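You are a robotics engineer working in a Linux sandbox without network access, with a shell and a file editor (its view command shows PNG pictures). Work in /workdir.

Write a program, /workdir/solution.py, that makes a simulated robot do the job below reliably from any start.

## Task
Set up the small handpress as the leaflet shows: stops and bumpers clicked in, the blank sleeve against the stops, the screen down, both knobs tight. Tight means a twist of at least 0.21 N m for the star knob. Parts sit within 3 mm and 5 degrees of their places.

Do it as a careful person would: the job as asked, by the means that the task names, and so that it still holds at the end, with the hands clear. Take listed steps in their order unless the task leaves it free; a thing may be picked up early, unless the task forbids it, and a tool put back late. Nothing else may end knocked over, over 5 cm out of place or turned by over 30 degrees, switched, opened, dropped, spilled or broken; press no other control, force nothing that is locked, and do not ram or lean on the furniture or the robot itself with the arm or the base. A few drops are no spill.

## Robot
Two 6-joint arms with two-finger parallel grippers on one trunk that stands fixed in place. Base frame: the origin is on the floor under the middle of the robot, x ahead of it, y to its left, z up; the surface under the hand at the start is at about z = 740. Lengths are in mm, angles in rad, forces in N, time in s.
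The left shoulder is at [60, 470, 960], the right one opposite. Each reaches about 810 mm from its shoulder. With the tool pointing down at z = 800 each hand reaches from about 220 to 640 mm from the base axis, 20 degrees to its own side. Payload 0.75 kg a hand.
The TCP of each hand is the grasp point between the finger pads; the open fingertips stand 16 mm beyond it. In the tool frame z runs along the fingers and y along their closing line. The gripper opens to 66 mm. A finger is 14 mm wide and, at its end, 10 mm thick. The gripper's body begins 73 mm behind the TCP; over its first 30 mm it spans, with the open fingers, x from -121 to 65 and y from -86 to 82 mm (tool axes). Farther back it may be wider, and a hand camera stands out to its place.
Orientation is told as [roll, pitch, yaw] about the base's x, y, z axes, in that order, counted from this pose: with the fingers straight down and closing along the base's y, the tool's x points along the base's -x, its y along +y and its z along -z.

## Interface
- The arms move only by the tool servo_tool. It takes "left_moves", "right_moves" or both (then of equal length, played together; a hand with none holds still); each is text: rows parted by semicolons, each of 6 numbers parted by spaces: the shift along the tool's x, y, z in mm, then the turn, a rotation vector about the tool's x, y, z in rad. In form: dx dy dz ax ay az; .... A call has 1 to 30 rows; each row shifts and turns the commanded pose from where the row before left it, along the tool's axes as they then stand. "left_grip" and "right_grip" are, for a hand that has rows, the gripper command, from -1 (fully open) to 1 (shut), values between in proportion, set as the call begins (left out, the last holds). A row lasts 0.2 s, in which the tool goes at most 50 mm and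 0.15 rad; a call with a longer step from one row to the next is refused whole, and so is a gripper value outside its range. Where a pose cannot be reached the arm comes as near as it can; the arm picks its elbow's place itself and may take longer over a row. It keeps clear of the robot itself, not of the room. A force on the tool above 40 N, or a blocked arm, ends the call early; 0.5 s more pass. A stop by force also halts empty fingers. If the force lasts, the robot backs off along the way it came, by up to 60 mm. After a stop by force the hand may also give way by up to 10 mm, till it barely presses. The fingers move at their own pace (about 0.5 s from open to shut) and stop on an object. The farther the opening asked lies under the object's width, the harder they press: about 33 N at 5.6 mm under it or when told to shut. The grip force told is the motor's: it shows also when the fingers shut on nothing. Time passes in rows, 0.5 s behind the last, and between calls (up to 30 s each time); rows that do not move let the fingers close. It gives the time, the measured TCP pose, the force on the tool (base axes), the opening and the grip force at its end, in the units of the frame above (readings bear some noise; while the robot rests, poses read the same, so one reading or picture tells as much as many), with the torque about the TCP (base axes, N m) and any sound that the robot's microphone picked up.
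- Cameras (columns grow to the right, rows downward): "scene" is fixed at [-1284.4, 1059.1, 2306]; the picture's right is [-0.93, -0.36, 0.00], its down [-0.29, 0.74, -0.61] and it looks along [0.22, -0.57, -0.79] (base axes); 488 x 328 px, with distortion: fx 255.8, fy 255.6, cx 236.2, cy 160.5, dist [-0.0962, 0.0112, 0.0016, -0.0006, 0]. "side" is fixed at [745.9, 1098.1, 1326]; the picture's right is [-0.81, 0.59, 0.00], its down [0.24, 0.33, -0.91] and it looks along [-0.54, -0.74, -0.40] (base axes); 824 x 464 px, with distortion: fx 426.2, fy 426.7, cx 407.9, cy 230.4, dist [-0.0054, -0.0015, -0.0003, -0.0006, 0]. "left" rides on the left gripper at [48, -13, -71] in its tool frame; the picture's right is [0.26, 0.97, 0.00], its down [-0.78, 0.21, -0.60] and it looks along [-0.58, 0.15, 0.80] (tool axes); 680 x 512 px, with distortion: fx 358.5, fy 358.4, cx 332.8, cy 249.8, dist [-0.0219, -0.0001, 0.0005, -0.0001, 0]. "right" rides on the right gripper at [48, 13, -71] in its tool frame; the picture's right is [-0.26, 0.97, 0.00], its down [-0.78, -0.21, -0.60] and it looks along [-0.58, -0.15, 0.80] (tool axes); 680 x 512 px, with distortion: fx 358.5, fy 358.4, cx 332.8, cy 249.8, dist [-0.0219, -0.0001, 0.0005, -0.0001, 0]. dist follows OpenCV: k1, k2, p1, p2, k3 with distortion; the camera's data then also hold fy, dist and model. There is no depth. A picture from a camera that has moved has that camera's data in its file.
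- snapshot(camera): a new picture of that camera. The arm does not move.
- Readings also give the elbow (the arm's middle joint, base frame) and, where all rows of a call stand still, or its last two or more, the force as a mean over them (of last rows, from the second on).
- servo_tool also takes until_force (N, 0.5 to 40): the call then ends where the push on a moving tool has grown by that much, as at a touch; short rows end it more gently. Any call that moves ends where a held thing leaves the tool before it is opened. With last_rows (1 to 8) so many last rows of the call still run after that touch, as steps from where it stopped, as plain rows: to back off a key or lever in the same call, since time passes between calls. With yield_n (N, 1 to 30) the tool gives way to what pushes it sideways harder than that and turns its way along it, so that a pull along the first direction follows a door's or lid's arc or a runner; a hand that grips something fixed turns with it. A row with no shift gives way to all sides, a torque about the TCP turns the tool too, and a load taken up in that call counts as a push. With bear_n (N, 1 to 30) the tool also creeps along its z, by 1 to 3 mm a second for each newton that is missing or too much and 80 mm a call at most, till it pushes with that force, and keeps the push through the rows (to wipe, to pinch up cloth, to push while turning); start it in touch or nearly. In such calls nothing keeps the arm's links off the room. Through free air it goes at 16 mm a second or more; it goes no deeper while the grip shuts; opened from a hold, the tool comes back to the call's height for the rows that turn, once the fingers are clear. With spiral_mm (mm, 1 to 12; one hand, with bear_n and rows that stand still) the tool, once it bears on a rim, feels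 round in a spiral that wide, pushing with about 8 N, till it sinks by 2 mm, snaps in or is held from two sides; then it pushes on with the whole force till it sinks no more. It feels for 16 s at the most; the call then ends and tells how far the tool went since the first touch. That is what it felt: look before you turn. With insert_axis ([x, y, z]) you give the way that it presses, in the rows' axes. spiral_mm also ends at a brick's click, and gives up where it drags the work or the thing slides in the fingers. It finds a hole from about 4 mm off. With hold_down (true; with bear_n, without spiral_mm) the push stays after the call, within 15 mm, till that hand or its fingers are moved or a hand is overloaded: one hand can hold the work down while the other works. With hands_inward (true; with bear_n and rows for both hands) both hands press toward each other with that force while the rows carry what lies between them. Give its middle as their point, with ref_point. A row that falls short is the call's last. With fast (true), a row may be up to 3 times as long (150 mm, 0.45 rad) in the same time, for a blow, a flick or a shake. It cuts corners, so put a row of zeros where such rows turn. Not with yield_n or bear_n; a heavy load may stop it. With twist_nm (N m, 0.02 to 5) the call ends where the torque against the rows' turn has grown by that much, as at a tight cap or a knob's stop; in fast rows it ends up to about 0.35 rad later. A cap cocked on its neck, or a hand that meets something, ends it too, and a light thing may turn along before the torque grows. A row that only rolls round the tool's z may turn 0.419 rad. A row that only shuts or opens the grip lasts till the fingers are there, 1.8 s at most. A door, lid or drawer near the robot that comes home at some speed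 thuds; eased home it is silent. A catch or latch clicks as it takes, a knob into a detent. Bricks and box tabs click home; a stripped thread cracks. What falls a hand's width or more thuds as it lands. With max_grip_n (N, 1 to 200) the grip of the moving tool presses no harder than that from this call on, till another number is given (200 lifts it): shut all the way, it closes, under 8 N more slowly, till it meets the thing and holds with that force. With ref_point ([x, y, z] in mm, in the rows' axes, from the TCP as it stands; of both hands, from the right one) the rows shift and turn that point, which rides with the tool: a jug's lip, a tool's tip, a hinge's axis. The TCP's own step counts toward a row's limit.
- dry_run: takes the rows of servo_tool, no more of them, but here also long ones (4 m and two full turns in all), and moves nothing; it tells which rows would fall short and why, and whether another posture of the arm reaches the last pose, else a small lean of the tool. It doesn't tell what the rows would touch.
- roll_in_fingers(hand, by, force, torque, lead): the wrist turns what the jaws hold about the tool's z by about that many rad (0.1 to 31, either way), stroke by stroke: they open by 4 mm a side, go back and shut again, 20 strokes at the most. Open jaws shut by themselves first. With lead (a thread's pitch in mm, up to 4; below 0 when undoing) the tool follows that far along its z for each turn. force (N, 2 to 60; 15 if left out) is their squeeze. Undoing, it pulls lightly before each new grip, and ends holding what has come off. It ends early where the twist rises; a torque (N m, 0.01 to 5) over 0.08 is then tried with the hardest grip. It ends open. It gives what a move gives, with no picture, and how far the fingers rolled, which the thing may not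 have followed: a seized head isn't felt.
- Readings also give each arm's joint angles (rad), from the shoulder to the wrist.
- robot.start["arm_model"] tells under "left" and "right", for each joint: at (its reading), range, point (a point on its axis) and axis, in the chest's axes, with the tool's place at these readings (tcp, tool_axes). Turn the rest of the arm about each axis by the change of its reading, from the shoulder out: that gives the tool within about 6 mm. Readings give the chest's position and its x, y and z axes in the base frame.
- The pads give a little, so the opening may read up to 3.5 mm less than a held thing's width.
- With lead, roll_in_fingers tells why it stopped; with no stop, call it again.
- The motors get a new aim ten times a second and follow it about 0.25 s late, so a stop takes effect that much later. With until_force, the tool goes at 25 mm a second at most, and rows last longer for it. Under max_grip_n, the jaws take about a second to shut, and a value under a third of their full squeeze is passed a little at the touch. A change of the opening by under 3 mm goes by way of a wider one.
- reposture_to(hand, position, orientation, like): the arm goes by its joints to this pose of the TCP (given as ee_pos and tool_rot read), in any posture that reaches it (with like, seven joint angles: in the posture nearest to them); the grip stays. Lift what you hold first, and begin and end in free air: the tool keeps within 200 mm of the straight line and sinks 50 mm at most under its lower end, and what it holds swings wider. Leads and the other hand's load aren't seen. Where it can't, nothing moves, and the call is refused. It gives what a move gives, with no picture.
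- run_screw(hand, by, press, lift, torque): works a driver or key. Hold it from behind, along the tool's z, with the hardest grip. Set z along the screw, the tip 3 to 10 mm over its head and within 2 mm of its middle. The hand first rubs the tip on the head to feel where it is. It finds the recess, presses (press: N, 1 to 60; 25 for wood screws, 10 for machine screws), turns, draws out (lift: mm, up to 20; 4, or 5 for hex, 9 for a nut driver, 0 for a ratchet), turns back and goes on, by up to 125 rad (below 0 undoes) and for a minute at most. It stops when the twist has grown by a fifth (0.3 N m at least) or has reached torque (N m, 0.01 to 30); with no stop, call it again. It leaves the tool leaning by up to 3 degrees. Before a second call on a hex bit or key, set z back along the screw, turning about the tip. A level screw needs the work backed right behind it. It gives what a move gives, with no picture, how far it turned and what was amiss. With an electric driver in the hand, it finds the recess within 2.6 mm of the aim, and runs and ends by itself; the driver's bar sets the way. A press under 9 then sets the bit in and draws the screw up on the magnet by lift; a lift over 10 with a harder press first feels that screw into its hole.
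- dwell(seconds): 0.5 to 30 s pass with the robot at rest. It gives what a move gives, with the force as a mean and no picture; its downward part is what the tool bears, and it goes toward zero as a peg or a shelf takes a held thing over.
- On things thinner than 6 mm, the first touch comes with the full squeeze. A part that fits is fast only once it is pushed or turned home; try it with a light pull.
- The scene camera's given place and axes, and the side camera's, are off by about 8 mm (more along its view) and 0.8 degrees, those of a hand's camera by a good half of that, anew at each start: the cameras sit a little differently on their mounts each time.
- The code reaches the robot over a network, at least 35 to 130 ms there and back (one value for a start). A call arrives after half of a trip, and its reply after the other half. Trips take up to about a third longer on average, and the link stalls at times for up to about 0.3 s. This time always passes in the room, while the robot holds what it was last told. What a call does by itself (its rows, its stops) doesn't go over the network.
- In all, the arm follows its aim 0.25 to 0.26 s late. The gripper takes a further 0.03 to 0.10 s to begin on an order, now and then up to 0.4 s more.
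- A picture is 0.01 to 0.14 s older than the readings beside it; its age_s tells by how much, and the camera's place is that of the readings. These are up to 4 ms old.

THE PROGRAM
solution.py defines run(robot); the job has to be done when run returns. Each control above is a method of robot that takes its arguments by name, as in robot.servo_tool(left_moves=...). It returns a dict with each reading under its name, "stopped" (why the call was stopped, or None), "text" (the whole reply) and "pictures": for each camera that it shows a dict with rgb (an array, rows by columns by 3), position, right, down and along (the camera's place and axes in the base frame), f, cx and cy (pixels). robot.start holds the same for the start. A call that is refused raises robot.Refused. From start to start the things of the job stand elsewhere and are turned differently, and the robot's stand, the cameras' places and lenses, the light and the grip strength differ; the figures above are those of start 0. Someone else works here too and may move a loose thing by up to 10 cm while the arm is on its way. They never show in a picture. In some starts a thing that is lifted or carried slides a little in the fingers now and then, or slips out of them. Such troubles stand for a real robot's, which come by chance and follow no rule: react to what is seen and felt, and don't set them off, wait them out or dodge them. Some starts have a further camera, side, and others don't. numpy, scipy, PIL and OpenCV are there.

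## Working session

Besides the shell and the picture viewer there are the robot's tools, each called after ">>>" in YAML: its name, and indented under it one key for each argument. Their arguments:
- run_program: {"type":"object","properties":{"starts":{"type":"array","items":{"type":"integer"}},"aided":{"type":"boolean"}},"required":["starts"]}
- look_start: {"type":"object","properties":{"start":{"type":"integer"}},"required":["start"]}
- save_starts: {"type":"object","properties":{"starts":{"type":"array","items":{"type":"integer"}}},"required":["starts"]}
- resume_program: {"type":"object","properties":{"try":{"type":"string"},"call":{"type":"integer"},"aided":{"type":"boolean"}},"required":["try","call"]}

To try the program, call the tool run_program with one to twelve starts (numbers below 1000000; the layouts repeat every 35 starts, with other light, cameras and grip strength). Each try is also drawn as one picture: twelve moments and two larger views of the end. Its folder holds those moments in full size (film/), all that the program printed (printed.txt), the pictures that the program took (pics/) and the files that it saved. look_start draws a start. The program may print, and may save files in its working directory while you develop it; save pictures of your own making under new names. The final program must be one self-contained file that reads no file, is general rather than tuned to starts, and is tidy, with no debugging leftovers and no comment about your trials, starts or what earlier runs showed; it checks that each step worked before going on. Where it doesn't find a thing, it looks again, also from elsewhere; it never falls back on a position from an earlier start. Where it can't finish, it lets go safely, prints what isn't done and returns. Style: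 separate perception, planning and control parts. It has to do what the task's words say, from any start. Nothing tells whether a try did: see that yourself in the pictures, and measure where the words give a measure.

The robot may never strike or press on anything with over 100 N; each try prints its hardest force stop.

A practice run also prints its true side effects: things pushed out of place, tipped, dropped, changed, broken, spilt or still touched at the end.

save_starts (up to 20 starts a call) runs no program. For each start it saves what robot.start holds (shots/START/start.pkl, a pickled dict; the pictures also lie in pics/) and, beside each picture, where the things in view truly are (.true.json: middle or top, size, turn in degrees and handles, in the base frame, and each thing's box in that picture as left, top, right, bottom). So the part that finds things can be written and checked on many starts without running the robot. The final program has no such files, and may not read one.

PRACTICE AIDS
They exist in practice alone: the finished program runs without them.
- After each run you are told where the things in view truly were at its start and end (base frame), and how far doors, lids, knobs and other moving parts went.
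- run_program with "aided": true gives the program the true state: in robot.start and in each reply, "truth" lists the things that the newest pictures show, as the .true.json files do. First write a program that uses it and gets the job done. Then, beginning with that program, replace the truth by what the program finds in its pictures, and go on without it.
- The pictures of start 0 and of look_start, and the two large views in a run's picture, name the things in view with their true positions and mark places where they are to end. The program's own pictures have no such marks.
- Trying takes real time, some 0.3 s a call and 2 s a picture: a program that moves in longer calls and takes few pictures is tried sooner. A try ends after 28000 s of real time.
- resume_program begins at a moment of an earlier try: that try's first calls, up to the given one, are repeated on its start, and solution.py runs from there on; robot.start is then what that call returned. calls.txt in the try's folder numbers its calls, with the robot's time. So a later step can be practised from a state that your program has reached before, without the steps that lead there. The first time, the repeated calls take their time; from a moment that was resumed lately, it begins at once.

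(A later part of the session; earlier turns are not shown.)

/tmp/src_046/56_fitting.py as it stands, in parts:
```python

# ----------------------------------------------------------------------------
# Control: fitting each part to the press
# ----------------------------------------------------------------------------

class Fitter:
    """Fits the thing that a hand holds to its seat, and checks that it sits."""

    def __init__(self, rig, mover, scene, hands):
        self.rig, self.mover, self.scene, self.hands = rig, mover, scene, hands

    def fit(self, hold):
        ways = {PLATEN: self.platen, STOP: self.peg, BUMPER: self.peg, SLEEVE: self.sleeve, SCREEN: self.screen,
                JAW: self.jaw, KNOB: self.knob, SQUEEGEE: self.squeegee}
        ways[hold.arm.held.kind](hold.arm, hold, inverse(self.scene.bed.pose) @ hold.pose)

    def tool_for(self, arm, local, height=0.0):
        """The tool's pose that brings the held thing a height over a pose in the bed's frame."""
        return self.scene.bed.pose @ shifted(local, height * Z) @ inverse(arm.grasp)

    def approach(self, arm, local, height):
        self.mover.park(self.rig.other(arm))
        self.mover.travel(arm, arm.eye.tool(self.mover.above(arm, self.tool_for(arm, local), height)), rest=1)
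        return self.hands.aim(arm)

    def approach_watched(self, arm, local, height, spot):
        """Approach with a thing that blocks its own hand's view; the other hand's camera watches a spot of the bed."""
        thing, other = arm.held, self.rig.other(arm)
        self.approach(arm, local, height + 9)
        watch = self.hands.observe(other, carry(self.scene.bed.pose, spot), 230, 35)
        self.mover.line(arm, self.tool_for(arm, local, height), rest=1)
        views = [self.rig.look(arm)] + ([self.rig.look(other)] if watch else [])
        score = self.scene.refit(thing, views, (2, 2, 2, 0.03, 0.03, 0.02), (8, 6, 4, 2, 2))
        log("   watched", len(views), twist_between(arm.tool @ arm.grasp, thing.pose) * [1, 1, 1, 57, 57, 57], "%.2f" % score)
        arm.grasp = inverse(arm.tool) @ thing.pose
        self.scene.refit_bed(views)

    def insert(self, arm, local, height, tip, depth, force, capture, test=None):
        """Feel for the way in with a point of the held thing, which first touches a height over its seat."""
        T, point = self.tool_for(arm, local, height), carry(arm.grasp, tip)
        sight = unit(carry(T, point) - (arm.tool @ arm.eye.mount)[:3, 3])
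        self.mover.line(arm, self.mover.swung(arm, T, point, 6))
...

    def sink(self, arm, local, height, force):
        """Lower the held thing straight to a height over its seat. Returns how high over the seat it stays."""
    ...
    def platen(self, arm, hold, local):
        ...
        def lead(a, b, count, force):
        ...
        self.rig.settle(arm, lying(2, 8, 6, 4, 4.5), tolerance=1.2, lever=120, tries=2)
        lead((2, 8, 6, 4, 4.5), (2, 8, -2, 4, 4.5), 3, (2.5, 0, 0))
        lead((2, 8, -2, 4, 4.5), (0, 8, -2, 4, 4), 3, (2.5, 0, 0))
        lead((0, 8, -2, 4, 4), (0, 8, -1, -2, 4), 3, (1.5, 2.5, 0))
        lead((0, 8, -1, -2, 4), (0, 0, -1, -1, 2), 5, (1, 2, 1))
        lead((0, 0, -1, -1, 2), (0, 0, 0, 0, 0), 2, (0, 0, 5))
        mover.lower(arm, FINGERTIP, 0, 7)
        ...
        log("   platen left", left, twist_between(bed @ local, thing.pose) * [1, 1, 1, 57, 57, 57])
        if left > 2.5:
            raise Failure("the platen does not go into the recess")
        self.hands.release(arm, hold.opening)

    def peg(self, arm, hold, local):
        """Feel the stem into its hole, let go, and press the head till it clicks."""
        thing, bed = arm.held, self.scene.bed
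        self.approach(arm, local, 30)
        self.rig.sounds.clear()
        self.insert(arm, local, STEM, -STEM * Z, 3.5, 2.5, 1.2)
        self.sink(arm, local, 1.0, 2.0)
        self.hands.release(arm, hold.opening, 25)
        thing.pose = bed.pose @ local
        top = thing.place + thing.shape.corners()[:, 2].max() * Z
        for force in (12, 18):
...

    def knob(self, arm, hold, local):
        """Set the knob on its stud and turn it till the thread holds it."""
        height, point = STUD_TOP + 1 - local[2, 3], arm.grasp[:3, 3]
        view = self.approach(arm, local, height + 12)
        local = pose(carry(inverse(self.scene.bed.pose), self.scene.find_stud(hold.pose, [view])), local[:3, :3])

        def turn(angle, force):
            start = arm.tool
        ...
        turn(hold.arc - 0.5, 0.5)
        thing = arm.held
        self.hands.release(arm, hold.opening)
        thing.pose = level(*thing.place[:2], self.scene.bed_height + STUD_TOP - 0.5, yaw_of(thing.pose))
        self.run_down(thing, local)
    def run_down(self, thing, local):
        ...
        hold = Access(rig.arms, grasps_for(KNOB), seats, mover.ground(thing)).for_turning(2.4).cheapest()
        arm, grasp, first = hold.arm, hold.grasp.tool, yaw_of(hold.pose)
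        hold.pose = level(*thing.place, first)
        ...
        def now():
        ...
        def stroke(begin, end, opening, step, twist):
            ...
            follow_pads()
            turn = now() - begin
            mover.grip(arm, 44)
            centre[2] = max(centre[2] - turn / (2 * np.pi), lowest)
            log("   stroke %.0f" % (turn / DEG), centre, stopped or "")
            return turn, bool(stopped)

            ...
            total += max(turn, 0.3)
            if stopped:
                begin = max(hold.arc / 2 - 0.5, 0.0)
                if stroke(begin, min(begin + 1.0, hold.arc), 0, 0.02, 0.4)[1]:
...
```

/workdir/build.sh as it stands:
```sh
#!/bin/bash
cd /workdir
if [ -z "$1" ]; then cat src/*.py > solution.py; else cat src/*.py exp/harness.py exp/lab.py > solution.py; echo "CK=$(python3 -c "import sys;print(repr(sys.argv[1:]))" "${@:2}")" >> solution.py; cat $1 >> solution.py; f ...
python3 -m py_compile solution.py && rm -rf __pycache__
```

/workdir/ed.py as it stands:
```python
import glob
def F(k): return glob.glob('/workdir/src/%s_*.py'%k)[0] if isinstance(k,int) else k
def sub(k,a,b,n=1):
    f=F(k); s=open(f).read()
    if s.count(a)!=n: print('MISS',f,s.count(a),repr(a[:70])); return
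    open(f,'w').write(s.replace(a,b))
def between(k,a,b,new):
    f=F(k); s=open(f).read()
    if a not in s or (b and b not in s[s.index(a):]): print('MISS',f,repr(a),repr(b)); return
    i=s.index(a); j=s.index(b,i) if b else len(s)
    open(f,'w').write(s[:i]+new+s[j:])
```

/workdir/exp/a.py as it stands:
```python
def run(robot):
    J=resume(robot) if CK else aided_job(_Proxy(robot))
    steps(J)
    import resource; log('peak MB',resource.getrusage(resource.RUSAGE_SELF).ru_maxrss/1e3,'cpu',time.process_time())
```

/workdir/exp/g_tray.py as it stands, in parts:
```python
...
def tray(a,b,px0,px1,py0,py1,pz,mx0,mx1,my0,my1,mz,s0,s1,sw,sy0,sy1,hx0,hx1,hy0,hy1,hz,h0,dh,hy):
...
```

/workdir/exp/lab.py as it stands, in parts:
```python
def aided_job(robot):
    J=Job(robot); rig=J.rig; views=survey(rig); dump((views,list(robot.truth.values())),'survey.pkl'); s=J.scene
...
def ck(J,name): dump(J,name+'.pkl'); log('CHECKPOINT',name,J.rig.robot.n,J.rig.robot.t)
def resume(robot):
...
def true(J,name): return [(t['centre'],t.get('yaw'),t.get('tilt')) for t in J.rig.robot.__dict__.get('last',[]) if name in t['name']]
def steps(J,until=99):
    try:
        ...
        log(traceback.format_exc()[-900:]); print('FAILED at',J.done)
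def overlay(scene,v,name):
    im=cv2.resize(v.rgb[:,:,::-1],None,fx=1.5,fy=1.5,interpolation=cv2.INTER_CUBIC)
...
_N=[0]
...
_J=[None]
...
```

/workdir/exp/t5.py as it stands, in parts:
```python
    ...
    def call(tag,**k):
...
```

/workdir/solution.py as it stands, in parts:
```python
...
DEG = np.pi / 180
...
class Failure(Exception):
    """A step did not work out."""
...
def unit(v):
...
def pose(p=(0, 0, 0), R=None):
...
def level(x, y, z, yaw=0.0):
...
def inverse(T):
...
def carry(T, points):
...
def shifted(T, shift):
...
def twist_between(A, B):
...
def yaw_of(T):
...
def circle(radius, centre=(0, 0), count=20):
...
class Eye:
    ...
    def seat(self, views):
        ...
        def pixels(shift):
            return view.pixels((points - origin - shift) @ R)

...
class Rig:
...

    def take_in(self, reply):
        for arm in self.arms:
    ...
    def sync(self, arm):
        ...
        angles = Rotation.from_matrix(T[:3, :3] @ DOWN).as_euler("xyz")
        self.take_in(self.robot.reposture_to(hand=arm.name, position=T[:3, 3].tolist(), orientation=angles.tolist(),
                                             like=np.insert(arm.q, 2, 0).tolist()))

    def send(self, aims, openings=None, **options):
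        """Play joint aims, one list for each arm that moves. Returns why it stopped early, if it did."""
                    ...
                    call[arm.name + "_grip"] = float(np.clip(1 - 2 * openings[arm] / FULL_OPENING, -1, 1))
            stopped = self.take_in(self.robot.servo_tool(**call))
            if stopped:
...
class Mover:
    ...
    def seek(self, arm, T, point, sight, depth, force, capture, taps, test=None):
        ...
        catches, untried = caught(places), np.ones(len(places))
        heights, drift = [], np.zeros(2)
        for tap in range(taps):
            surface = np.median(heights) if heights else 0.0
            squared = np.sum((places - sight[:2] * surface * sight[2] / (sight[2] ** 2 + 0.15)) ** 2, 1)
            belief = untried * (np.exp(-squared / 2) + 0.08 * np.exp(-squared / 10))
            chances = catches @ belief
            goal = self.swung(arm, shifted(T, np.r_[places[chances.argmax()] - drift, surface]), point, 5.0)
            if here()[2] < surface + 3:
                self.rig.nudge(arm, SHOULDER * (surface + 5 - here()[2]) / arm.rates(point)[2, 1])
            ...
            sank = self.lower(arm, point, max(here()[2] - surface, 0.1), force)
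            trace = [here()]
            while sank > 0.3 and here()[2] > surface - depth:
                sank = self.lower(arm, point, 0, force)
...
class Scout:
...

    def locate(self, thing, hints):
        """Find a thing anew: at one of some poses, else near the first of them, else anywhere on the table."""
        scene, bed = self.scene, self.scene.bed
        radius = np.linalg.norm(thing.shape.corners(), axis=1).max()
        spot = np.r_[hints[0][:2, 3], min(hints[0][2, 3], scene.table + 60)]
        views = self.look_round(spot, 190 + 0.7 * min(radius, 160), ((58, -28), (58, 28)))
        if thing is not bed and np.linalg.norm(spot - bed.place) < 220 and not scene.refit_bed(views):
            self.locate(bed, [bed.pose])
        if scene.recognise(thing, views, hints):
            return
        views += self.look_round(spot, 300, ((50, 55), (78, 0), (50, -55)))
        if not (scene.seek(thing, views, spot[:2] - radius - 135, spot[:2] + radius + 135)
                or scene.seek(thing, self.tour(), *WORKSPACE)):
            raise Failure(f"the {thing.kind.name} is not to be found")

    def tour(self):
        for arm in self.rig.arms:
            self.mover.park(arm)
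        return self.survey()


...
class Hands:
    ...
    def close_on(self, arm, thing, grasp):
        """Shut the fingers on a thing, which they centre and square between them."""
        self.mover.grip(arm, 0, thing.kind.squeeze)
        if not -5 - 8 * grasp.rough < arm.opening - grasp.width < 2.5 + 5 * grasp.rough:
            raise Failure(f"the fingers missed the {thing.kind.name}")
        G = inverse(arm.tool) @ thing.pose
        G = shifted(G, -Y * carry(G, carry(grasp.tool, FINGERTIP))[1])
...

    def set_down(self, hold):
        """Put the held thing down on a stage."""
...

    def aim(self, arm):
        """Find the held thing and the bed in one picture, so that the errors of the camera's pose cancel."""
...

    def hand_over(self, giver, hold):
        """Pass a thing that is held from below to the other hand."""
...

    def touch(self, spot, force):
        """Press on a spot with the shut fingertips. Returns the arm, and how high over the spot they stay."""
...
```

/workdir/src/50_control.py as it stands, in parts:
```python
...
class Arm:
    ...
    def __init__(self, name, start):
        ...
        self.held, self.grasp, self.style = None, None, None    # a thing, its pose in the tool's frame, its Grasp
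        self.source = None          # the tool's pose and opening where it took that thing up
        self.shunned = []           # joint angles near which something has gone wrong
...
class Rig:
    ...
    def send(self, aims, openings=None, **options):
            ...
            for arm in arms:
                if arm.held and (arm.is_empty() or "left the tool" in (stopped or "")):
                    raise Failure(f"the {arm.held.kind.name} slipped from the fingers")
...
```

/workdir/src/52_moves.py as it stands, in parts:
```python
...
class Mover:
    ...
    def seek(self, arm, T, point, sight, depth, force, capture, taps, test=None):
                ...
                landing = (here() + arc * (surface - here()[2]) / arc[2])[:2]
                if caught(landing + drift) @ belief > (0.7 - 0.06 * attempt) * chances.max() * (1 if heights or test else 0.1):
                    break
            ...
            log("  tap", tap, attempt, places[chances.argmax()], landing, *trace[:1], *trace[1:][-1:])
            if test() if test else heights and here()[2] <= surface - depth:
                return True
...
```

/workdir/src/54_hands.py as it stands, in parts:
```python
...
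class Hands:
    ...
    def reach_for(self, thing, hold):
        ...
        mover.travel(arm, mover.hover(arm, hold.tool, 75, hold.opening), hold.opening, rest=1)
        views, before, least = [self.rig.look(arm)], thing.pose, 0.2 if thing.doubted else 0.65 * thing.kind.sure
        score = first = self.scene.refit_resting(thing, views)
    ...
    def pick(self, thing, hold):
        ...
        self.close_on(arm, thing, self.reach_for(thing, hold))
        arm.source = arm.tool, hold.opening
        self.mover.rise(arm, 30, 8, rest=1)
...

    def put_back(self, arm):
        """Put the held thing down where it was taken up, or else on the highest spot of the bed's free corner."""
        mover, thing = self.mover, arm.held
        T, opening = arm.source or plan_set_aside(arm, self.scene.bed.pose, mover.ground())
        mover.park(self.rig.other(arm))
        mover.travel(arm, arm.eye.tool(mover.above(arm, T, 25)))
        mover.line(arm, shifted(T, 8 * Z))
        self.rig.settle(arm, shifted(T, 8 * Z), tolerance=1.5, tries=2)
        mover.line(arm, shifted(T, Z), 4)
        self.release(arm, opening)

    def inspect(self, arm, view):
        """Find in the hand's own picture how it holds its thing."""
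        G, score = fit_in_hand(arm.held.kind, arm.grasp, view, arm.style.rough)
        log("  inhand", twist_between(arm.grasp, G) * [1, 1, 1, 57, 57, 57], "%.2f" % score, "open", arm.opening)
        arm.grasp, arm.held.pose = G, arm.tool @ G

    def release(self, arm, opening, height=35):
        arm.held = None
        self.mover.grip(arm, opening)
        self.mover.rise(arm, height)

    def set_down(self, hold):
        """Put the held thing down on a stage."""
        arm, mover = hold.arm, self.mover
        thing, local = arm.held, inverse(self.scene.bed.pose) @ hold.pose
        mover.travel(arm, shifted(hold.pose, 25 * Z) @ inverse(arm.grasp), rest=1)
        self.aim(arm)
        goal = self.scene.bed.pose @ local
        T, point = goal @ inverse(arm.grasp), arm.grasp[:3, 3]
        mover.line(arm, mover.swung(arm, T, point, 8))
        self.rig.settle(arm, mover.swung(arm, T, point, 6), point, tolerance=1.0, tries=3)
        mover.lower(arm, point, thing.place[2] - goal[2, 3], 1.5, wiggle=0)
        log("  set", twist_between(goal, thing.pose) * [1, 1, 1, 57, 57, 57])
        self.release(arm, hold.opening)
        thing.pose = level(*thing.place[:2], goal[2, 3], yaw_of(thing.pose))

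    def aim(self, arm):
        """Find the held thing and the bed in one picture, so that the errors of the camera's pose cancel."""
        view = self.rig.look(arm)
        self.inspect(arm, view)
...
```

View /workdir/v/a.png

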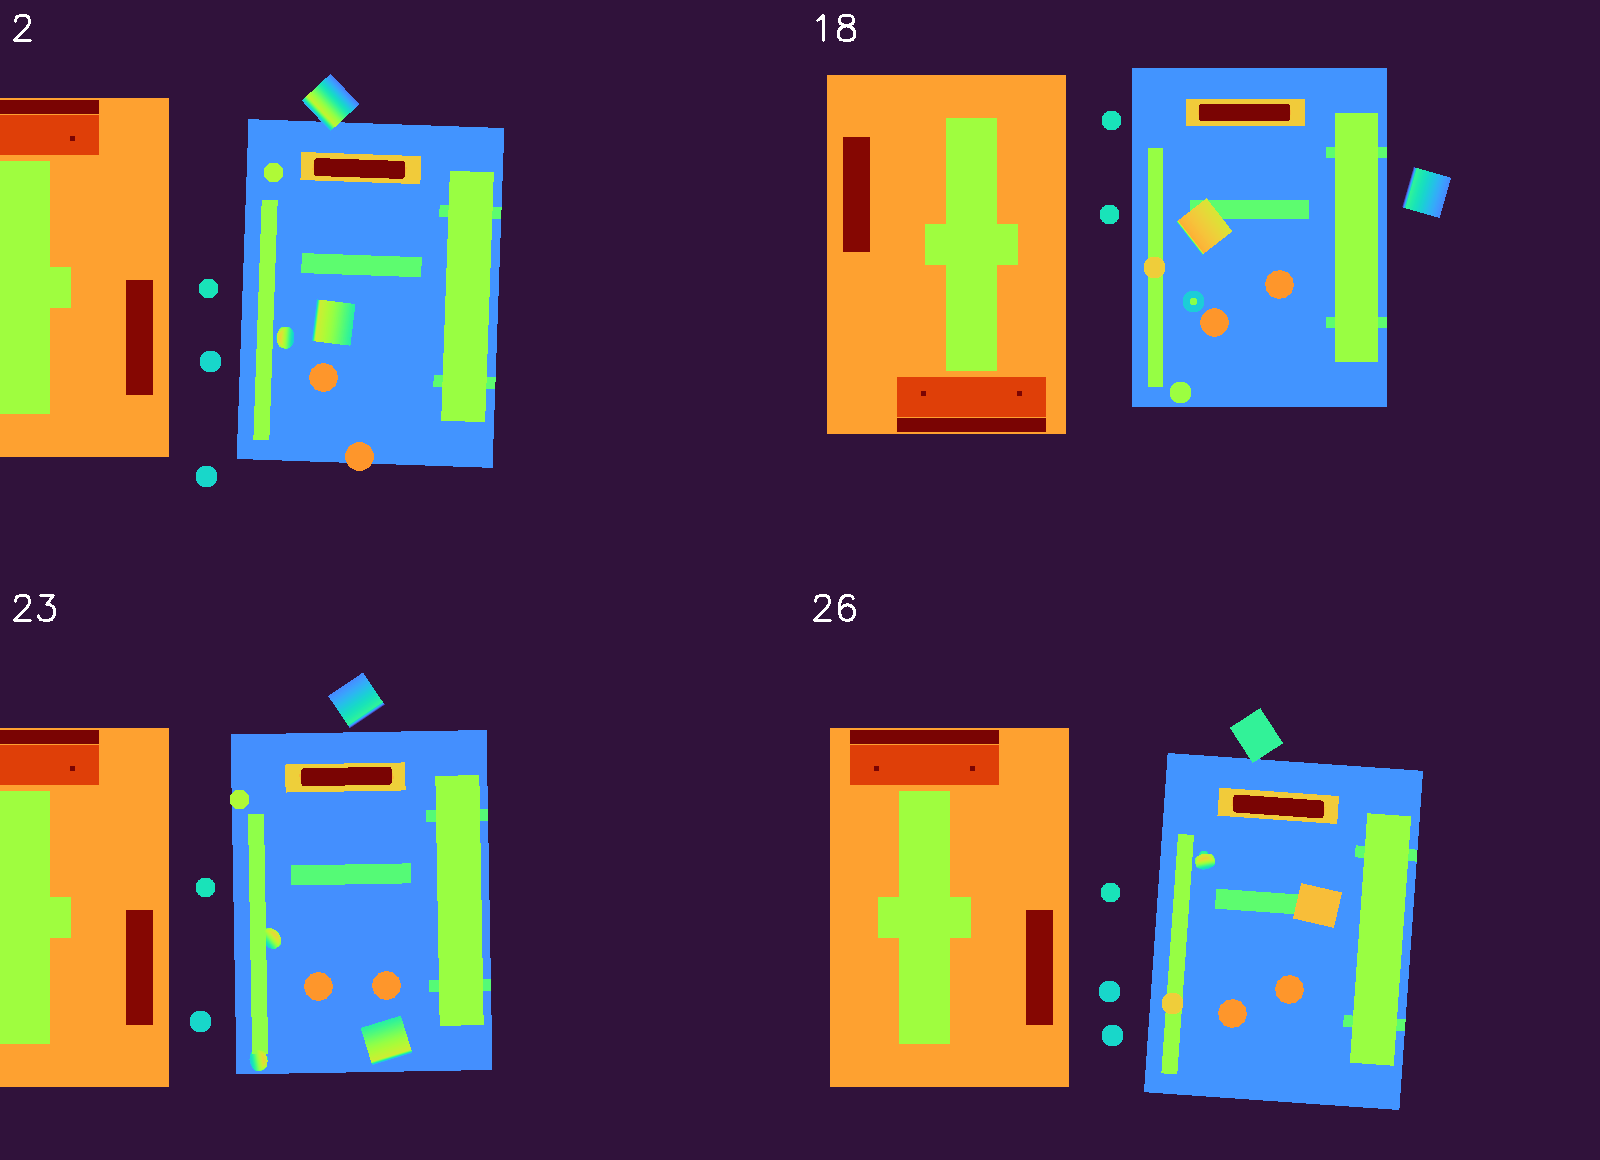

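```bash
cd /workdir; python3 - <<'E'
from ed import *
sub(50,"        self.source = None          # the tool's pose and opening where it took that thing up","        self.source = None          # where that thing lay before")
sub(50,'''    def take_in(self, reply):''','''    def call(self, control, **arguments):
        try:
            return getattr(self.robot, control)(**arguments)
        except self.robot.Refused as refusal:
            for arm in self.arms:
                arm.aim, arm.astray = arm.q + arm.sag, True
            raise Failure(f"the robot refused a move ({refusal})") from None

    def heard(self, sound):
        return any(sound in line for line in self.sounds)

    def take_in(self, reply):''')
between(50,'        self.take_in(self.robot.reposture_to','    def send(','''        with contextlib.suppress(Failure):
            self.take_in(self.call("reposture_to", hand=arm.name, position=T[:3, 3].tolist(),
                                   orientation=angles.tolist(), like=np.insert(arm.q, 2, 0).tolist()))

''')
sub(50,'self.robot.servo_tool(**call)','self.call("servo_tool", **call)')
between(50,'''                if arm.held and (arm.is_empty()''','''            if stopped:
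                return stopped''','''                if arm.held and arm.is_empty():
                    lost, arm.held = arm.held, None
                    raise Failure(f"the {lost.kind.name} slipped from the fingers")
            if stopped and "left the tool" in stopped:
                raise Failure("the fingers lost their hold")
''')

between(52,'        heights, drift = [], np.zeros(2)','            chances = catches @ belief','''        heights, drift = [], np.zeros(2)
        for tap in range(taps):
            probing, surface = not (heights or test), np.median(heights or [0.0])
            squared = np.sum((places - sight[:2] * surface * sight[2] / (sight[2] ** 2 + 0.15)) ** 2, 1)
            belief = untried * (np.exp(-squared / 2) + 0.08 * np.exp(-squared / 10))
            if probing:
                belief = caught(4.5 * unit(T[:2, 1]))
''')
sub(52,'(0.7 - 0.06 * attempt) * chances.max() * (1 if heights or test else 0.1):','(0.05 if probing else 0.7 - 0.06 * attempt) * chances.max():')
sub(52,'''            trace = [here()]
            while sank > 0.3 and here()[2] > surface - depth:''','''            trace, deep = [here()], surface - depth - 3.5 * probing
            while sank > 0.3 and here()[2] > deep:''')
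sub(52,'heights and here()[2] <= surface - depth:','here()[2] <= deep:')

between(53,'    def locate(','    def tour(','''    def locate(self, thing, hints):
        """Find a thing anew: at one of some poses, else near the first of them, else anywhere on the table."""
        scene, bed = self.scene, self.scene.bed
        radius = np.linalg.norm(thing.shape.corners(), axis=1).max()
        spot = np.r_[hints[0][:2, 3], min(hints[0][2, 3], scene.table + 70)]
        views = self.look_round(spot, 190 + 0.7 * min(radius, 160), ((58, -28), (58, 28)))
        if thing is not bed and bed.carries(thing) and not (scene.refit_bed(views) or bed.fresh):
            self.locate(bed, [bed.pose])
        if not scene.recognise(thing, views, hints):
            views += self.look_round(spot, 300, ((50, 55), (78, 0), (50, -55)))
            if not (scene.seek(thing, views, spot[:2] - radius - 135, spot[:2] + radius + 135, hints)
                    or scene.seek(thing, self.tour(), *WORKSPACE, hints)):
                raise Failure(f"the {thing.kind.name} is not to be found")
        if thing is bed:
            scene.refit_bed(views)
        thing.fresh = True

''')
sub(53,'        return self.survey()','        return self.survey()\n') if not open(F(53)).read().endswith('\n') else None

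sub(54,'thing.doubted','thing.fresh',3)
between(54,'        self.mover.grip(arm, 0, thing.kind.squeeze)','        G = inverse(arm.tool) @ thing.pose','''        opening = arm.opening
        self.mover.grip(arm, 0, thing.kind.squeeze)
        if not -5 - 8 * grasp.rough < arm.opening - grasp.width < 2.5 + 5 * grasp.rough:
            log("  missed", arm.opening, grasp.width)
            arm.shunned.append(arm.q)
            self.mover.grip(arm, opening)
            raise Failure(f"the fingers missed the {thing.kind.name}")
''')
sub(54,'arm.source = arm.tool, hold.opening','arm.source = thing.pose')
between(54,'    def put_back(','    def set_down(','''    def put_back(self, arm):
        """Put the held thing down, so as to begin anew with it."""
        mover = self.mover
        T = plan_set_aside(arm, self.scene.bed.pose, mover.ground())
        log("  put back", T[:3, 3])
        mover.park(self.rig.other(arm))
        mover.travel(arm, arm.eye.tool(mover.above(arm, T, 25)))
        mover.line(arm, shifted(T, 8 * Z))
        self.rig.settle(arm, shifted(T, 8 * Z), tolerance=1.5, tries=2)
        mover.line(arm, T, 4)
        self.release(arm, arm.opening + 10)

    def inspect(self, arm, view):
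        """Find in the hand's own picture how it holds its thing."""
        G, score = fit_in_hand(arm.held.kind, arm.grasp, view, arm.style.rough)
        log("  inhand", twist_between(arm.grasp, G) * [1, 1, 1, 57, 57, 57], "%.2f" % score, "open", arm.opening)
        if score > 0.2:
            arm.grasp, arm.held.pose = G, arm.tool @ G

    def release(self, arm, opening, height=35):
        arm.held = None
        self.mover.grip(arm, opening)
        self.mover.rise(arm, height)

    def withdraw(self, arm):
        """Draw the open fingers straight back, and park the hand."""
        self.mover.line(arm, arm.tool @ pose(-25 * Z), 6)
        self.mover.line(arm, arm.tool @ pose(-85 * Z), 30)
        self.mover.park(arm)

    def clear(self, arm):
        """Bring a hand out of whatever it has got into, and park it. It keeps only what comes along freely."""
        mover = self.mover
        self.rig.sync(arm)
        with contextlib.suppress(Failure):
            if arm.held:
                mover.grip(arm, 0, arm.held.kind.squeeze)
        if not arm.held and arm.squeeze > 4 and arm.opening > 4:
            mover.grip(arm, arm.opening + 12)
        if arm.tool[2, 3] < self.scene.table + 125:
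            try:
                mover.rise(arm, 25, 6)
            except Failure:
                arm.held = None
                mover.grip(arm, arm.opening + 8)
                mover.run(arm, [arm.q - SHOULDER * angle for angle in (0.02, 0.05, 0.09)])
        mover.park(arm)

''')
between(54,'    def aim(','        return view','''    def aim(self, arm, wary=True):
        """Find the held thing and the bed in one picture, so that the errors of the camera's pose cancel."""
        view = self.rig.look(arm)
        self.inspect(arm, view)
        if not self.scene.refit_bed([view]) and wary and not self.scene.bed.fresh:
            raise Failure("the bed is not where it was")
''')
between(54,'    def hand_over(','    def touch(','''    def meet(self, giver, hold, twin):
        """Bring the other hand's open fingers round the thing that a hand holds out, looking at it on the way."""
        thing, taker, mover, views = giver.held, hold.arm, self.mover, []

        def goal(back):
            return thing.pose @ twin @ hold.grasp.tool @ pose(-back * Z)

        mover.travel(taker, goal(110), min(hold.grasp.width + 20, FULL_OPENING))
        for back in (60, 22):
            mover.line(taker, goal(back), 20, rest=1)
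            views.append(self.rig.look(taker))
            before = thing.pose
            score = self.scene.refit(thing, views, (3, 3, 3, 0.04, 0.04, 0.04))
            giver.grasp = inverse(giver.tool) @ thing.pose
            log("  meet", twist_between(before, thing.pose) * [1, 1, 1, 57, 57, 57], "%.2f" % score)
        mover.line(taker, goal(8), 6)
        self.rig.settle(taker, goal(8), tolerance=1.2, tries=3)
        mover.line(taker, goal(0), 4)
        self.rig.settle(taker, goal(0), tolerance=0.8, tries=3)

    def hand_over(self, giver, hold):
        """Pass a thing that is held from below to the other hand."""
        thing, taker = giver.held, hold.arm
        meeting, twin = plan_meeting(giver, taker, thing.kind, hold.grasp)
        self.mover.travel(giver, meeting @ inverse(giver.grasp), rest=1)
        self.inspect(giver, self.rig.look(giver))
        try:
            self.meet(giver, hold, twin)
            self.close_on(taker, thing, hold.grasp.on_twin(twin))
        except Failure:
            self.withdraw(taker)
            raise
        giver.held = None
        self.mover.grip(giver, giver.opening + 8)
        self.withdraw(giver)
        self.inspect(taker, self.rig.look(taker))

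    def push(self, thing):
        """Push a thing that cannot be grasped to a freer place."""
        mover = self.mover
        arm, T, shift = plan_push(self.rig.arms, thing, mover.ground(thing))
        log("  push", thing.kind.name, shift)
        mover.park(self.rig.other(arm))
        mover.travel(arm, arm.eye.tool(mover.above(arm, T, 30)), 0)
        self.rig.settle(arm, arm.eye.tool(mover.above(arm, T, 22)), tolerance=1.5, tries=3)
        mover.line(arm, T, 6)
        self.rig.settle(arm, T, tolerance=1.2, tries=2)
        mover.line(arm, shifted(T, shift), 3)
        mover.line(arm, shifted(T, shift - 4 * unit(shift)))
        mover.rise(arm, 30)
        thing.pose = shifted(thing.pose, shift - 3 * unit(shift))

''')

between(56,'class Fitter:','    def tool_for(','''class Fitter:
    """Fits each part to its seat: places it there from the hand, and then brings it all the way home."""

    # How far a part may be from its seat without being taken up again: sideways, in height, tilt and turn (degrees).
    LIMITS = {PLATEN: (2.2, 6, 3, 2), STOP: (2.5, 7, 15, 1), BUMPER: (2.5, 7, 15, 1), SLEEVE: (14, 2.5, 2, 6),
              SCREEN: (2.6, 13, 5, 2), JAW: (2.2, 2.5, 4.5, 4.5), KNOB: (3.5, 10, 12, 1), SQUEEGEE: (2.8, 2.8, 4.8, 4.8)}
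    PRESS_SPOTS = {PLATEN: np.array([[-95, 0, 9], [95, 0, 9]]), SCREEN: np.array([[138, 0, 20], [-149, 0, 20]])}

    def __init__(self, rig, mover, scene, scout, hands):
        self.rig, self.mover, self.scene, self.scout, self.hands = rig, mover, scene, scout, hands

    def place(self, hold):
        ways = {PLATEN: self.platen, STOP: self.peg, BUMPER: self.peg, SLEEVE: self.sleeve, SCREEN: self.screen,
                JAW: self.jaw, KNOB: self.knob, SQUEEGEE: self.squeegee}
        thing, local = hold.arm.held, inverse(self.scene.bed.pose) @ hold.pose
        ways[thing.kind](hold.arm, hold, local)
        self.scout.locate(thing, [thing.pose, self.scene.bed.pose @ local])

    def is_in(self, thing, seat):
        miss = self.scene.miss(thing, seat)
        log("  miss", thing.kind.name, miss * [1, 1, 1, 57, 57, 57])
        sizes = np.linalg.norm(miss[:2]), abs(miss[2]), np.linalg.norm(miss[3:5]) / DEG, abs(miss[5]) / DEG
        return np.all(np.less(sizes, self.LIMITS[thing.kind]))

    def finish(self, thing, seat):
        """Returns False if the part has to be taken up again."""
        ways = {PLATEN: self.press_home, STOP: self.click, BUMPER: self.click, SLEEVE: self.slide,
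                SCREEN: self.press_home, KNOB: self.run_down}
        return self.is_in(thing, seat) and (thing.kind not in ways or ways[thing.kind](thing, seat))

''')
between(56,'    def approach(','    def insert(','''    def approach(self, arm, local, height, wary=True):
        self.mover.park(self.rig.other(arm))
        self.mover.travel(arm, arm.eye.tool(self.mover.above(arm, self.tool_for(arm, local), height)), rest=1)
        return self.hands.aim(arm, wary)

    def watch(self, arm, spot):
        """Let the other hand's camera find the held thing and the bed, where the thing blocks its own hand's view."""
        scene, thing, other = self.scene, arm.held, self.rig.other(arm)
        views = [view for swing, elevation in ((20, 50), (-20, 33))
                 if (view := self.scout.observe(other, carry(scene.bed.pose, spot), 230, elevation, swing))]
        if not views:
            return
        if not (scene.refit_bed(views) or scene.bed.fresh):
            raise Failure("the bed is not where it was")
        for view in views:
            scene.anchor(view)
        score = scene.refit(thing, views, (2, 2, 2, 0.03, 0.03, 0.02), (8, 6, 4, 2, 2))
        log("   watched", len(views), twist_between(arm.tool @ arm.grasp, thing.pose) * [1, 1, 1, 57, 57, 57], "%.2f" % score)
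        if score > 0.35:
            arm.grasp = inverse(arm.tool) @ thing.pose
        thing.pose = arm.tool @ arm.grasp

''')
sub(56,'''        lead((2, 8, 6, 4, 4.5), (2, 8, -2, 4, 4.5), 3, (2.5, 0, 0))
        lead((2, 8, -2, 4, 4.5), (0, 8, -2, 4, 4), 3, (2.5, 0, 0))
        lead((0, 8, -2, 4, 4), (0, 8, -1, -2, 4), 3, (1.5, 2.5, 0))
        lead((0, 8, -1, -2, 4), (0, 0, -1, -1, 2), 5, (1, 2, 1))
''','''        lead((2, 8, 6, 4, 4.5), (2, 8, -2, 4, 4.5), 3, (3, 0, 1.5))
        lead((2, 8, -2, 4, 4.5), (0, 8, -1, 4, 4), 3, (2.5, 0, 2.5))
        lead((0, 8, -1, 4, 4), (0, 8, -1, -2, 4), 3, (1.5, 3, 2.5))
        lead((0, 8, -1, -2, 4), (0, 0, -1, -1, 2), 5, (1, 2, 2))
''')
sub(56,'        if left > 2.5:\n','        if left > 5.5:\n')
between(56,'    def peg(','    def knob(','''    def press_home(self, thing, seat):
        """Press a part down with the fingertips where it stands proud."""
        spots = self.PRESS_SPOTS[thing.kind]
        for force in (8, 14, 0):
            proud = carry(thing.pose, spots)[:, 2] - carry(self.scene.bed.pose @ seat, spots)[:, 2]
            log("   proud", proud)
            if proud.max() < 1.5 or not force:
                return proud.max() < 2.5
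            arm, _ = self.hands.touch(carry(thing.pose, spots[proud.argmax()]), force)
            self.mover.rise(arm, 25)
            self.scout.locate(thing, [thing.pose, shifted(thing.pose, -proud.mean() * Z)])

    def peg(self, arm, hold, local):
        self.approach(arm, local, 30)
        self.rig.sounds.clear()
        self.insert(arm, local, STEM, -STEM * Z, 3.0, 2.5, 1.2)
        self.sink(arm, local, 1.0, 2.0)
        self.hands.release(arm, hold.opening, 25)

    def click(self, thing, seat):
        """Press a peg's head till it clicks, or till it is felt to be down."""
        top = carry(self.scene.bed.pose @ seat, thing.shape.corners()[:, 2].max() * Z)
        for force in (12, 18):
            if not self.rig.heard("snap"):
                arm, left = self.hands.touch(top, force)
                log("   press", force, left, self.rig.sounds)
                self.mover.rise(arm, 25)
        if self.rig.heard("snap"):
            return True
        self.scout.locate(thing, [thing.pose])
        return self.is_in(thing, seat) and left < 0

    def sleeve(self, arm, hold, local):
        """Lay the sleeve down just short of the stops."""
        mover, local = self.mover, shifted(local, (4.0, -3.0, 0))
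        self.approach(arm, local, 30)
        T = self.tool_for(arm, local)
        T = shifted(T, -mover.ground().headroom(carry(T, finger_points(arm.opening))) * Z)
        mover.line(arm, mover.swung(arm, T, FINGERTIP, 8))
        self.rig.settle(arm, mover.swung(arm, T, FINGERTIP, 6), tolerance=1.2, lever=120, tries=3)
        mover.lower(arm, FINGERTIP, arm.tool[2, 3] - T[2, 3], 0.5, wiggle=0)
        self.hands.release(arm, hold.opening)

    def slide(self, thing, seat):
        """Slide the sleeve against the stops under the fingertips."""
        for attempt in range(5):
            miss, bed = self.scene.miss(thing, seat), self.scene.bed.pose
            if np.abs(miss[:2]).max() + 60 * abs(miss[5]) < 1.2 + 0.15 * attempt:
                return True
            arm, _ = self.hands.touch(thing.place + 3 * Z, 3)
            start, way = arm.tool, bed[:3, :3] @ np.r_[(-2.5, 2.5) - miss[:2], 0]
            self.mover.bear(arm, [shifted(start, share * way) for share in (0.3, 0.6, 1, 1)], 2.5 * unit(way) - 3 * Z,
                            FINGERTIP)
            log("   slid", (arm.tool[:3, 3] - start[:3, 3]) @ bed[:3, :3])
            self.mover.rise(arm, 25)
            self.scout.locate(thing, [thing.pose, shifted(thing.pose, -bed[:3, :3] @ miss[:3])])
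            if not self.is_in(thing, seat):
                break
        return False

    def screen(self, arm, hold, local):
        """Thread the screen's two holes on the studs, circling while it comes down, and lay it on the bumpers."""
        mover, thing, height, holes = self.mover, arm.held, STUD_TOP - local[2, 3], np.array([144.0, 0, 0])
        self.approach(arm, local, height + 19, wary=False)
        mover.line(arm, self.tool_for(arm, local, height + 10), rest=1)
        self.watch(arm, (130, 25, 40))
        for attempt in range(4):
            T, point = self.tool_for(arm, local, height), carry(arm.grasp, holes)
            mover.line(arm, mover.swung(arm, T, point, 6))
            self.rig.settle(arm, mover.swung(arm, T, point, 4), point, tolerance=0.7, height=0.5)
            mover.lower(arm, point, carry(arm.tool, point)[2] - carry(T, point)[2] + 2, 0.0, wiggle=0)
            log("   screen at", carry(arm.tool, point) - carry(T, point))
            turns = np.arange(1, 29) / 28
            spiral = np.c_[(1 + 2 * turns[:, None]) * circle(1, count=8)[np.arange(28) % 8], -2 - 6 * turns]
            mover.bear(arm, [shifted(T, shift) for shift in (*spiral, -8 * Z)], 0 * Z, point)
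            log("   screen at", carry(arm.tool, point) - carry(T, point))
            self.hands.inspect(arm, self.rig.look(arm))
            self.watch(arm, (130, 25, 40))
            off = carry(inverse(self.scene.bed.pose) @ thing.pose, holes) - carry(local, holes)
            log("   holes", off)
            if off[2] < height - 4 and np.linalg.norm(off[:2]) < 2.5:
                break
            mover.rise(arm, 14, 5)
        else:
            raise Failure("the screen does not go on the studs")
        self.sink(arm, local, 3.0, 1.5)
        self.rig.settle(arm, self.tool_for(arm, local, 3.0), tolerance=1.2, tries=2)
        left = self.sink(arm, local, 0.0, 2.0)
        log("   screen left", left, twist_between(self.scene.bed.pose @ local, thing.pose) * [1, 1, 1, 57, 57, 57])
        if left > 10:
            raise Failure("the screen sticks on the studs")
        self.hands.release(arm, hold.opening)

    def jaw(self, arm, hold, local):
        height = STUD_TOP - local[2, 3]
        self.approach(arm, local, height + 17)
        self.insert(arm, local, height, 0 * Z, 4.0, 4.0, 1.0)
        left = self.sink(arm, local, 0.5, 2.0)
        log("   jaw left", left, twist_between(self.scene.bed.pose @ local, arm.held.pose) * [1, 1, 1, 57, 57, 57])
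        if left > 4:
            raise Failure("the jaw does not come down on the screen")
        self.hands.release(arm, hold.opening)

    def squeegee(self, arm, hold, local):
        self.approach(arm, local, 37, wary=False)
        self.mover.line(arm, self.tool_for(arm, local, 28), rest=1)
        self.watch(arm, (*SLOT, 25))
        self.insert(arm, local, 18, 0 * Z, 6.0, 1.5, 1.0)
        left = self.sink(arm, local, 0.0, 2.0)
        log("   squeegee left", left)
        if left > 8:
            raise Failure("the squeegee does not go down the slot")
        self.hands.release(arm, hold.opening)

''')
between(56,'        view = self.approach(arm, local, height + 12)','        def turn(','''        stud, score = self.scene.find_stud(hold.pose, [self.approach(arm, local, height + 12, wary=False)])
        if score < 0.3 and not self.scene.bed.fresh:
            raise Failure("the stud is not where it was")
        local = pose(carry(inverse(self.scene.bed.pose), stud), local[:3, :3])

''')
between(56,'''        thing = arm.held
        self.hands.release(arm, hold.opening)
        thing.pose = level''','        arm, grasp, first','''        self.hands.release(arm, hold.opening)

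    def run_down(self, thing, seat):
        """Turn a knob clockwise, stroke by stroke, till the full grip meets a firm stop twice."""
        mover, rig = self.mover, self.rig
        lowest = (self.scene.bed.pose @ seat)[2, 3]
        thing.pose = level(*thing.place, yaw_of(thing.pose))
        seats = KNOB.twins(level(*thing.place[:2], lowest), 72)
        hold = Access(rig.arms, grasps_for(KNOB), seats, mover.ground(thing)).for_turning(2.4).cheapest()
        if hold is None:
            raise Failure("no hand can turn the knob")
''')
between(56,'            return turn, bool(stopped)',None,'''            return "torque" in (stopped or "")

        begin = max(hold.arc / 2 - 0.5, 0.0)
        for _ in range(int(9 * 2 * np.pi / hold.arc)):
            if stroke(0.0, hold.arc, 28, 0.135, 0.12) and all(
                    stroke(begin, min(begin + 1.0, hold.arc), 0, 0.02, 0.4) for _ in range(2)):
                mover.rise(arm, 35)
                self.scout.locate(thing, [level(*centre), self.scene.bed.pose @ seat])
                if self.is_in(thing, seat) and self.scene.miss(thing, seat)[2] < 2.5:
                    return True
                break
        raise Failure("the knob does not get tight")
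''')
sub(56,'''            turn = now() - begin
            mover.grip(arm, 44)
            centre[2] = max(centre[2] - turn / (2 * np.pi), lowest)
''','''            turn = now() - begin
            mover.grip(arm, 44)
            centre[2] = max(centre[2] - turn / (2 * np.pi), lowest)
''')
open(F(60),'w').write('''

# ----------------------------------------------------------------------------
# The job
# ----------------------------------------------------------------------------

class Job:
    """Goes through the leaflet's steps, and makes up for what goes wrong."""

    ROUNDS = 12     # of acting and checking, for one step

    def __init__(self, robot):
        self.rig, self.scene = Rig(robot), Scene()
        self.mover = Mover(self.rig, self.scene)
        self.scout = Scout(self.rig, self.mover, self.scene)
        self.hands = Hands(self.rig, self.mover, self.scene)
        self.fitter = Fitter(self.rig, self.mover, self.scene, self.scout, self.hands)
        self.part = None    # the thing that the present step is about
        self.done = 0

    @property
    def holder(self):
        return next((arm for arm in self.rig.arms if arm.held), None)

    def pull_bed(self):
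        """Draw the bed nearer by its notch, where its studs lie too far away and there is room."""
        bed, mover = self.scene.bed, self.mover
        for _ in range(3):
            way = plan_pull(self.rig.arms, bed, mover.ground(*filter(bed.carries, self.scene.things)))
            arm, T = plan_hook(self.rig.arms, bed.pose, mover.ground())
            if way < 8 or arm is None:
                return
            local = inverse(bed.pose) @ T
            mover.park(self.rig.other(arm))
            mover.travel(arm, shifted(T, 50 * Z), FULL_OPENING, rest=1)
            if not (self.scene.refit_bed([self.rig.look(arm)]) or bed.fresh):
                raise Failure("the bed is not where it was")
            T = bed.pose @ local
            mover.line(arm, mover.swung(arm, T, FINGERTIP, 22), opening=0, rest=2)
            self.rig.settle(arm, mover.swung(arm, T, FINGERTIP, 12), tolerance=1.5, tries=3)
            mover.lower(arm, FINGERTIP, arm.tool[2, 3] - T[2, 3], 1.0, wiggle=0)
            log("  hook", twist_between(T, arm.tool)[:3])
            came = mover.drag(arm, -(way + 3) * X) if arm.tool[2, 3] < T[2, 3] + 1.5 else 0 * X
            mover.line(arm, shifted(arm.tool, 3 * X))
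            mover.rise(arm, 30)
            self.scout.locate(bed, [shifted(bed.pose, share * min(came[0] + 4, 0) * X) for share in (1, 0.75, 0.5, 0)])
            log("pulled", way, came, bed.place - bed.home)

    def slide_tray(self, tray, shift):
        """Draw the tray along by one of its blocks, with all that lies on it."""
        hold = Access(self.rig.arms, grasps_for(TRAY), [tray.pose], self.mover.ground(tray)).cheapest()
        if hold is None:
            raise Failure("the tray cannot be grasped")
        self.hands.reach_for(tray, hold)
        self.mover.grip(hold.arm, 0)
        came = self.mover.drag(hold.arm, shift)
        self.scene.put(tray, shifted(tray.pose, came))
        self.hands.release(hold.arm, hold.opening)
        self.scout.locate(tray, [tray.pose, shifted(tray.pose, -came * [1, 1, 0])])
        log("tray", shift, came, tray.place - tray.home)

    def make_room(self, thing):
        """Do something about a thing that cannot be grasped where it is taken to lie."""
        if thing.fresh:
            shifts = [(tray, shift) for tray in self.scene.all(TRAY) if (
                shift := plan_tray_shift(self.rig.arms, thing, tray, self.scene.things, self.scene.table)) is not None]
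            if shifts:
                self.slide_tray(*shifts[0])
            else:
                self.hands.push(thing)
        self.scout.locate(thing, [thing.pose])

    def choose(self, kind, seat, detour):
        """The first leg of the way to a seat, for the part at hand or else for the easiest thing of a kind."""
        things = [self.part] if self.part else self.scene.loose(kind)
        legs = [plan_leg(self.rig.arms, thing, self.scene.bed.pose, seat, self.mover.ground(thing), detour)
                for thing in things]
        self.part, leg = min(zip(things, legs), key=lambda pair: pair[1].cost)
        return leg

    def fetch(self, kind, seat):
        """Get a thing into a hand so that it can be fitted to a seat. Returns the hold for that."""
        detour = 2.0
        for _ in range(14):
            leg, holder = self.choose(kind, seat, detour), self.holder
            log("leg", kind.name, self.part.place, "%.1f" % leg.cost, "held" if holder else "", "staged" * leg.staged, "t %.0f" % self.rig.reply["t"])
            if not np.isfinite(leg.cost) and holder:
                self.hands.put_back(holder)
                self.scout.locate(self.part, [self.part.pose])
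            elif not np.isfinite(leg.cost):
                self.make_room(self.part)
            elif holder is None:
                self.hands.pick(self.part, leg.take)
            elif leg.leave.arm is not holder:
                self.hands.hand_over(holder, leg.leave)
            elif leg.staged:
                self.hands.set_down(leg.leave)
                detour += 3
            else:
                return leg.leave
        raise Failure(f"the {kind.name} cannot be grasped so that it fits")

    def recover(self, setbacks):
        """Get the hands clear and find out how things stand. After every second setback, begin anew with the part."""
        for arm in sorted(self.rig.arms, key=lambda arm: bool(arm.held)):
            self.hands.clear(arm)
        self.scout.locate(self.scene.bed, [self.scene.bed.pose])
        if self.holder and setbacks % 2 == 0:
            self.hands.put_back(self.holder)
        if self.part and not self.holder:
            self.scout.locate(self.part, [self.part.pose])

    def step(self, kind, seat):
        """Fit a thing of a kind to a seat, and see that it sits."""
        self.part, self.scene.bed.fresh = None, False
        setbacks, trouble = 0, None
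        for _ in range(self.ROUNDS):
            try:
                if trouble:
                    self.recover(setbacks)
                    trouble = None
                if self.part and not self.holder and self.fitter.finish(self.part, seat):
                    return self.scene.settle(self.part, seat)
                if self.scene.loose(SCREEN) and not self.holder:
                    self.pull_bed()
                self.fitter.place(self.fetch(kind, seat))
            except TROUBLES as failure:
                log("SETBACK", repr(failure), "t %.0f" % self.rig.reply["t"], self.rig.robot.n, "" if isinstance(failure, Failure) else traceback.format_exc())
                setbacks, trouble = setbacks + 1, failure
        raise Failure(trouble or f"the {kind.name} does not come to sit")

    def stand_down(self):
        """Put down what a hand still holds, and take both hands clear."""
        for arm in self.rig.arms:
            with contextlib.suppress(*TROUBLES):
                if arm.held:
                    self.hands.clear(arm)
                if arm.held:
                    self.hands.put_back(arm)
            with contextlib.suppress(*TROUBLES):
                self.hands.clear(arm)

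    def run(self):
        try:
            if self.scene.bed is None:
                self.scout.explore()
            for kind, seat in LEAFLET[self.done:]:
                log_step(self)
                self.step(kind, seat)
                self.done += 1
        except TROUBLES as failure:
            print(f"Stopped: {failure}. Not fitted:", ", ".join(kind.name for kind, _ in LEAFLET[self.done:]))
        else:
            print("The press is set up.")
        self.stand_down()


def run(robot):
    Job(robot).run()
''')
between('exp/lab.py','def aided_job','def ck(','')
between('exp/lab.py','def steps(','def overlay(','def log_step(J): ck(J,"s%d"%J.done)\n')
open('exp/a.py','w').write('''def run(robot):
    import resource
    J=resume(robot) if CK else Job(_Proxy(robot)); _J[0]=J
    try: J.run()
    except Exception: log(traceback.format_exc()); raise
    log('END',J.done,'t',J.rig.reply['t'],'peak MB',resource.getrusage(resource.RUSAGE_SELF).ru_maxrss/1e3,'cpu',time.process_time())
''')
s=open('exp/lab.py').read()
s+='''def _drawn2(f0):
    def f(s,thing,views,*a,**k):
        r=f0(s,thing,views,*a,**k); _N[0]+=1; overlay(s,views[0],'o%03d_find_%s.jpg'%(_N[0],thing.kind.name)); return r
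    return f
Scene.recognise=_drawn2(Scene.recognise); Scene.seek=_drawn2(Scene.seek)
'''
open('exp/lab.py','w').write(s)
E
./build.sh exp/a.py; python3 -m pyflakes solution.py 2>&1 | head -20; grep -n "doubted\|bed_height\|hands.observe" src/*; sed -n '/def run_down/,$p' src/56_fitting.py; free -m
```

```text
python3.13: No module named pyflakes
    def run_down(self, thing, seat):
        """Turn a knob clockwise, stroke by stroke, till the full grip meets a firm stop twice."""
        mover, rig = self.mover, self.rig
        lowest = (self.scene.bed.pose @ seat)[2, 3]
        thing.pose = level(*thing.place, yaw_of(thing.pose))
        seats = KNOB.twins(level(*thing.place[:2], lowest), 72)
        hold = Access(rig.arms, grasps_for(KNOB), seats, mover.ground(thing)).for_turning(2.4).cheapest()
        if hold is None:
            raise Failure("no hand can turn the knob")
        arm, grasp, first = hold.arm, hold.grasp.tool, yaw_of(hold.pose)
        hold.pose = level(*thing.place, first)
        self.hands.reach_for(thing, hold)
        centre = thing.place.copy()
        log("   strokes", hold.grasp.tilt / DEG, hold.arc / DEG)

        def at(angle):
            return level(*centre, first - angle) @ grasp

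        def now():
            return wrap(first - yaw_of(arm.tool @ inverse(grasp)) - 1.0) + 1.0

        def arc(end, step):
            return [mover.joints(arm, at(a)) for a in np.linspace(now(), end, int(abs(end - now()) / step) + 2)[1:]]

        def follow_pads():
            across = unit(arm.tool[:3, 1] * [1, 1, 0])
            centre[:] += 0.5 * across * (((arm.tool @ inverse(grasp))[:3, 3] - centre) @ across)

        def stroke(begin, end, opening, step, twist):
            mover.run(arm, arc(begin, 0.135), rest=1)
            mover.grip(arm, opening)
            if abs(arm.opening - 30.5) > 3:
                mover.grip(arm, 44)
                raise Failure("the knob is not on its stud")
            follow_pads()
            stopped = rig.send({arm: arm.aims(arc(end, step))}, twist_nm=twist)
            follow_pads()
            turn = now() - begin
            mover.grip(arm, 44)
            centre[2] = max(centre[2] - turn / (2 * np.pi), lowest)
            log("   stroke %.0f" % (turn / DEG), centre, stopped or "")
            return "torque" in (stopped or "")

        begin = max(hold.arc / 2 - 0.5, 0.0)
        for _ in range(int(9 * 2 * np.pi / hold.arc)):
            if stroke(0.0, hold.arc, 28, 0.135, 0.12) and all(
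                    stroke(begin, min(begin + 1.0, hold.arc), 0, 0.02, 0.4) for _ in range(2)):
                mover.rise(arm, 35)
                self.scout.locate(thing, [level(*centre), self.scene.bed.pose @ seat])
                if self.is_in(thing, seat) and self.scene.miss(thing, seat)[2] < 2.5:
                    return True
                break
        raise Failure("the knob does not get tight")
               total        used        free      shared  buff/cache   available
Mem:            3987         283        3804          13          45        3703
Swap:              0           0           0
```

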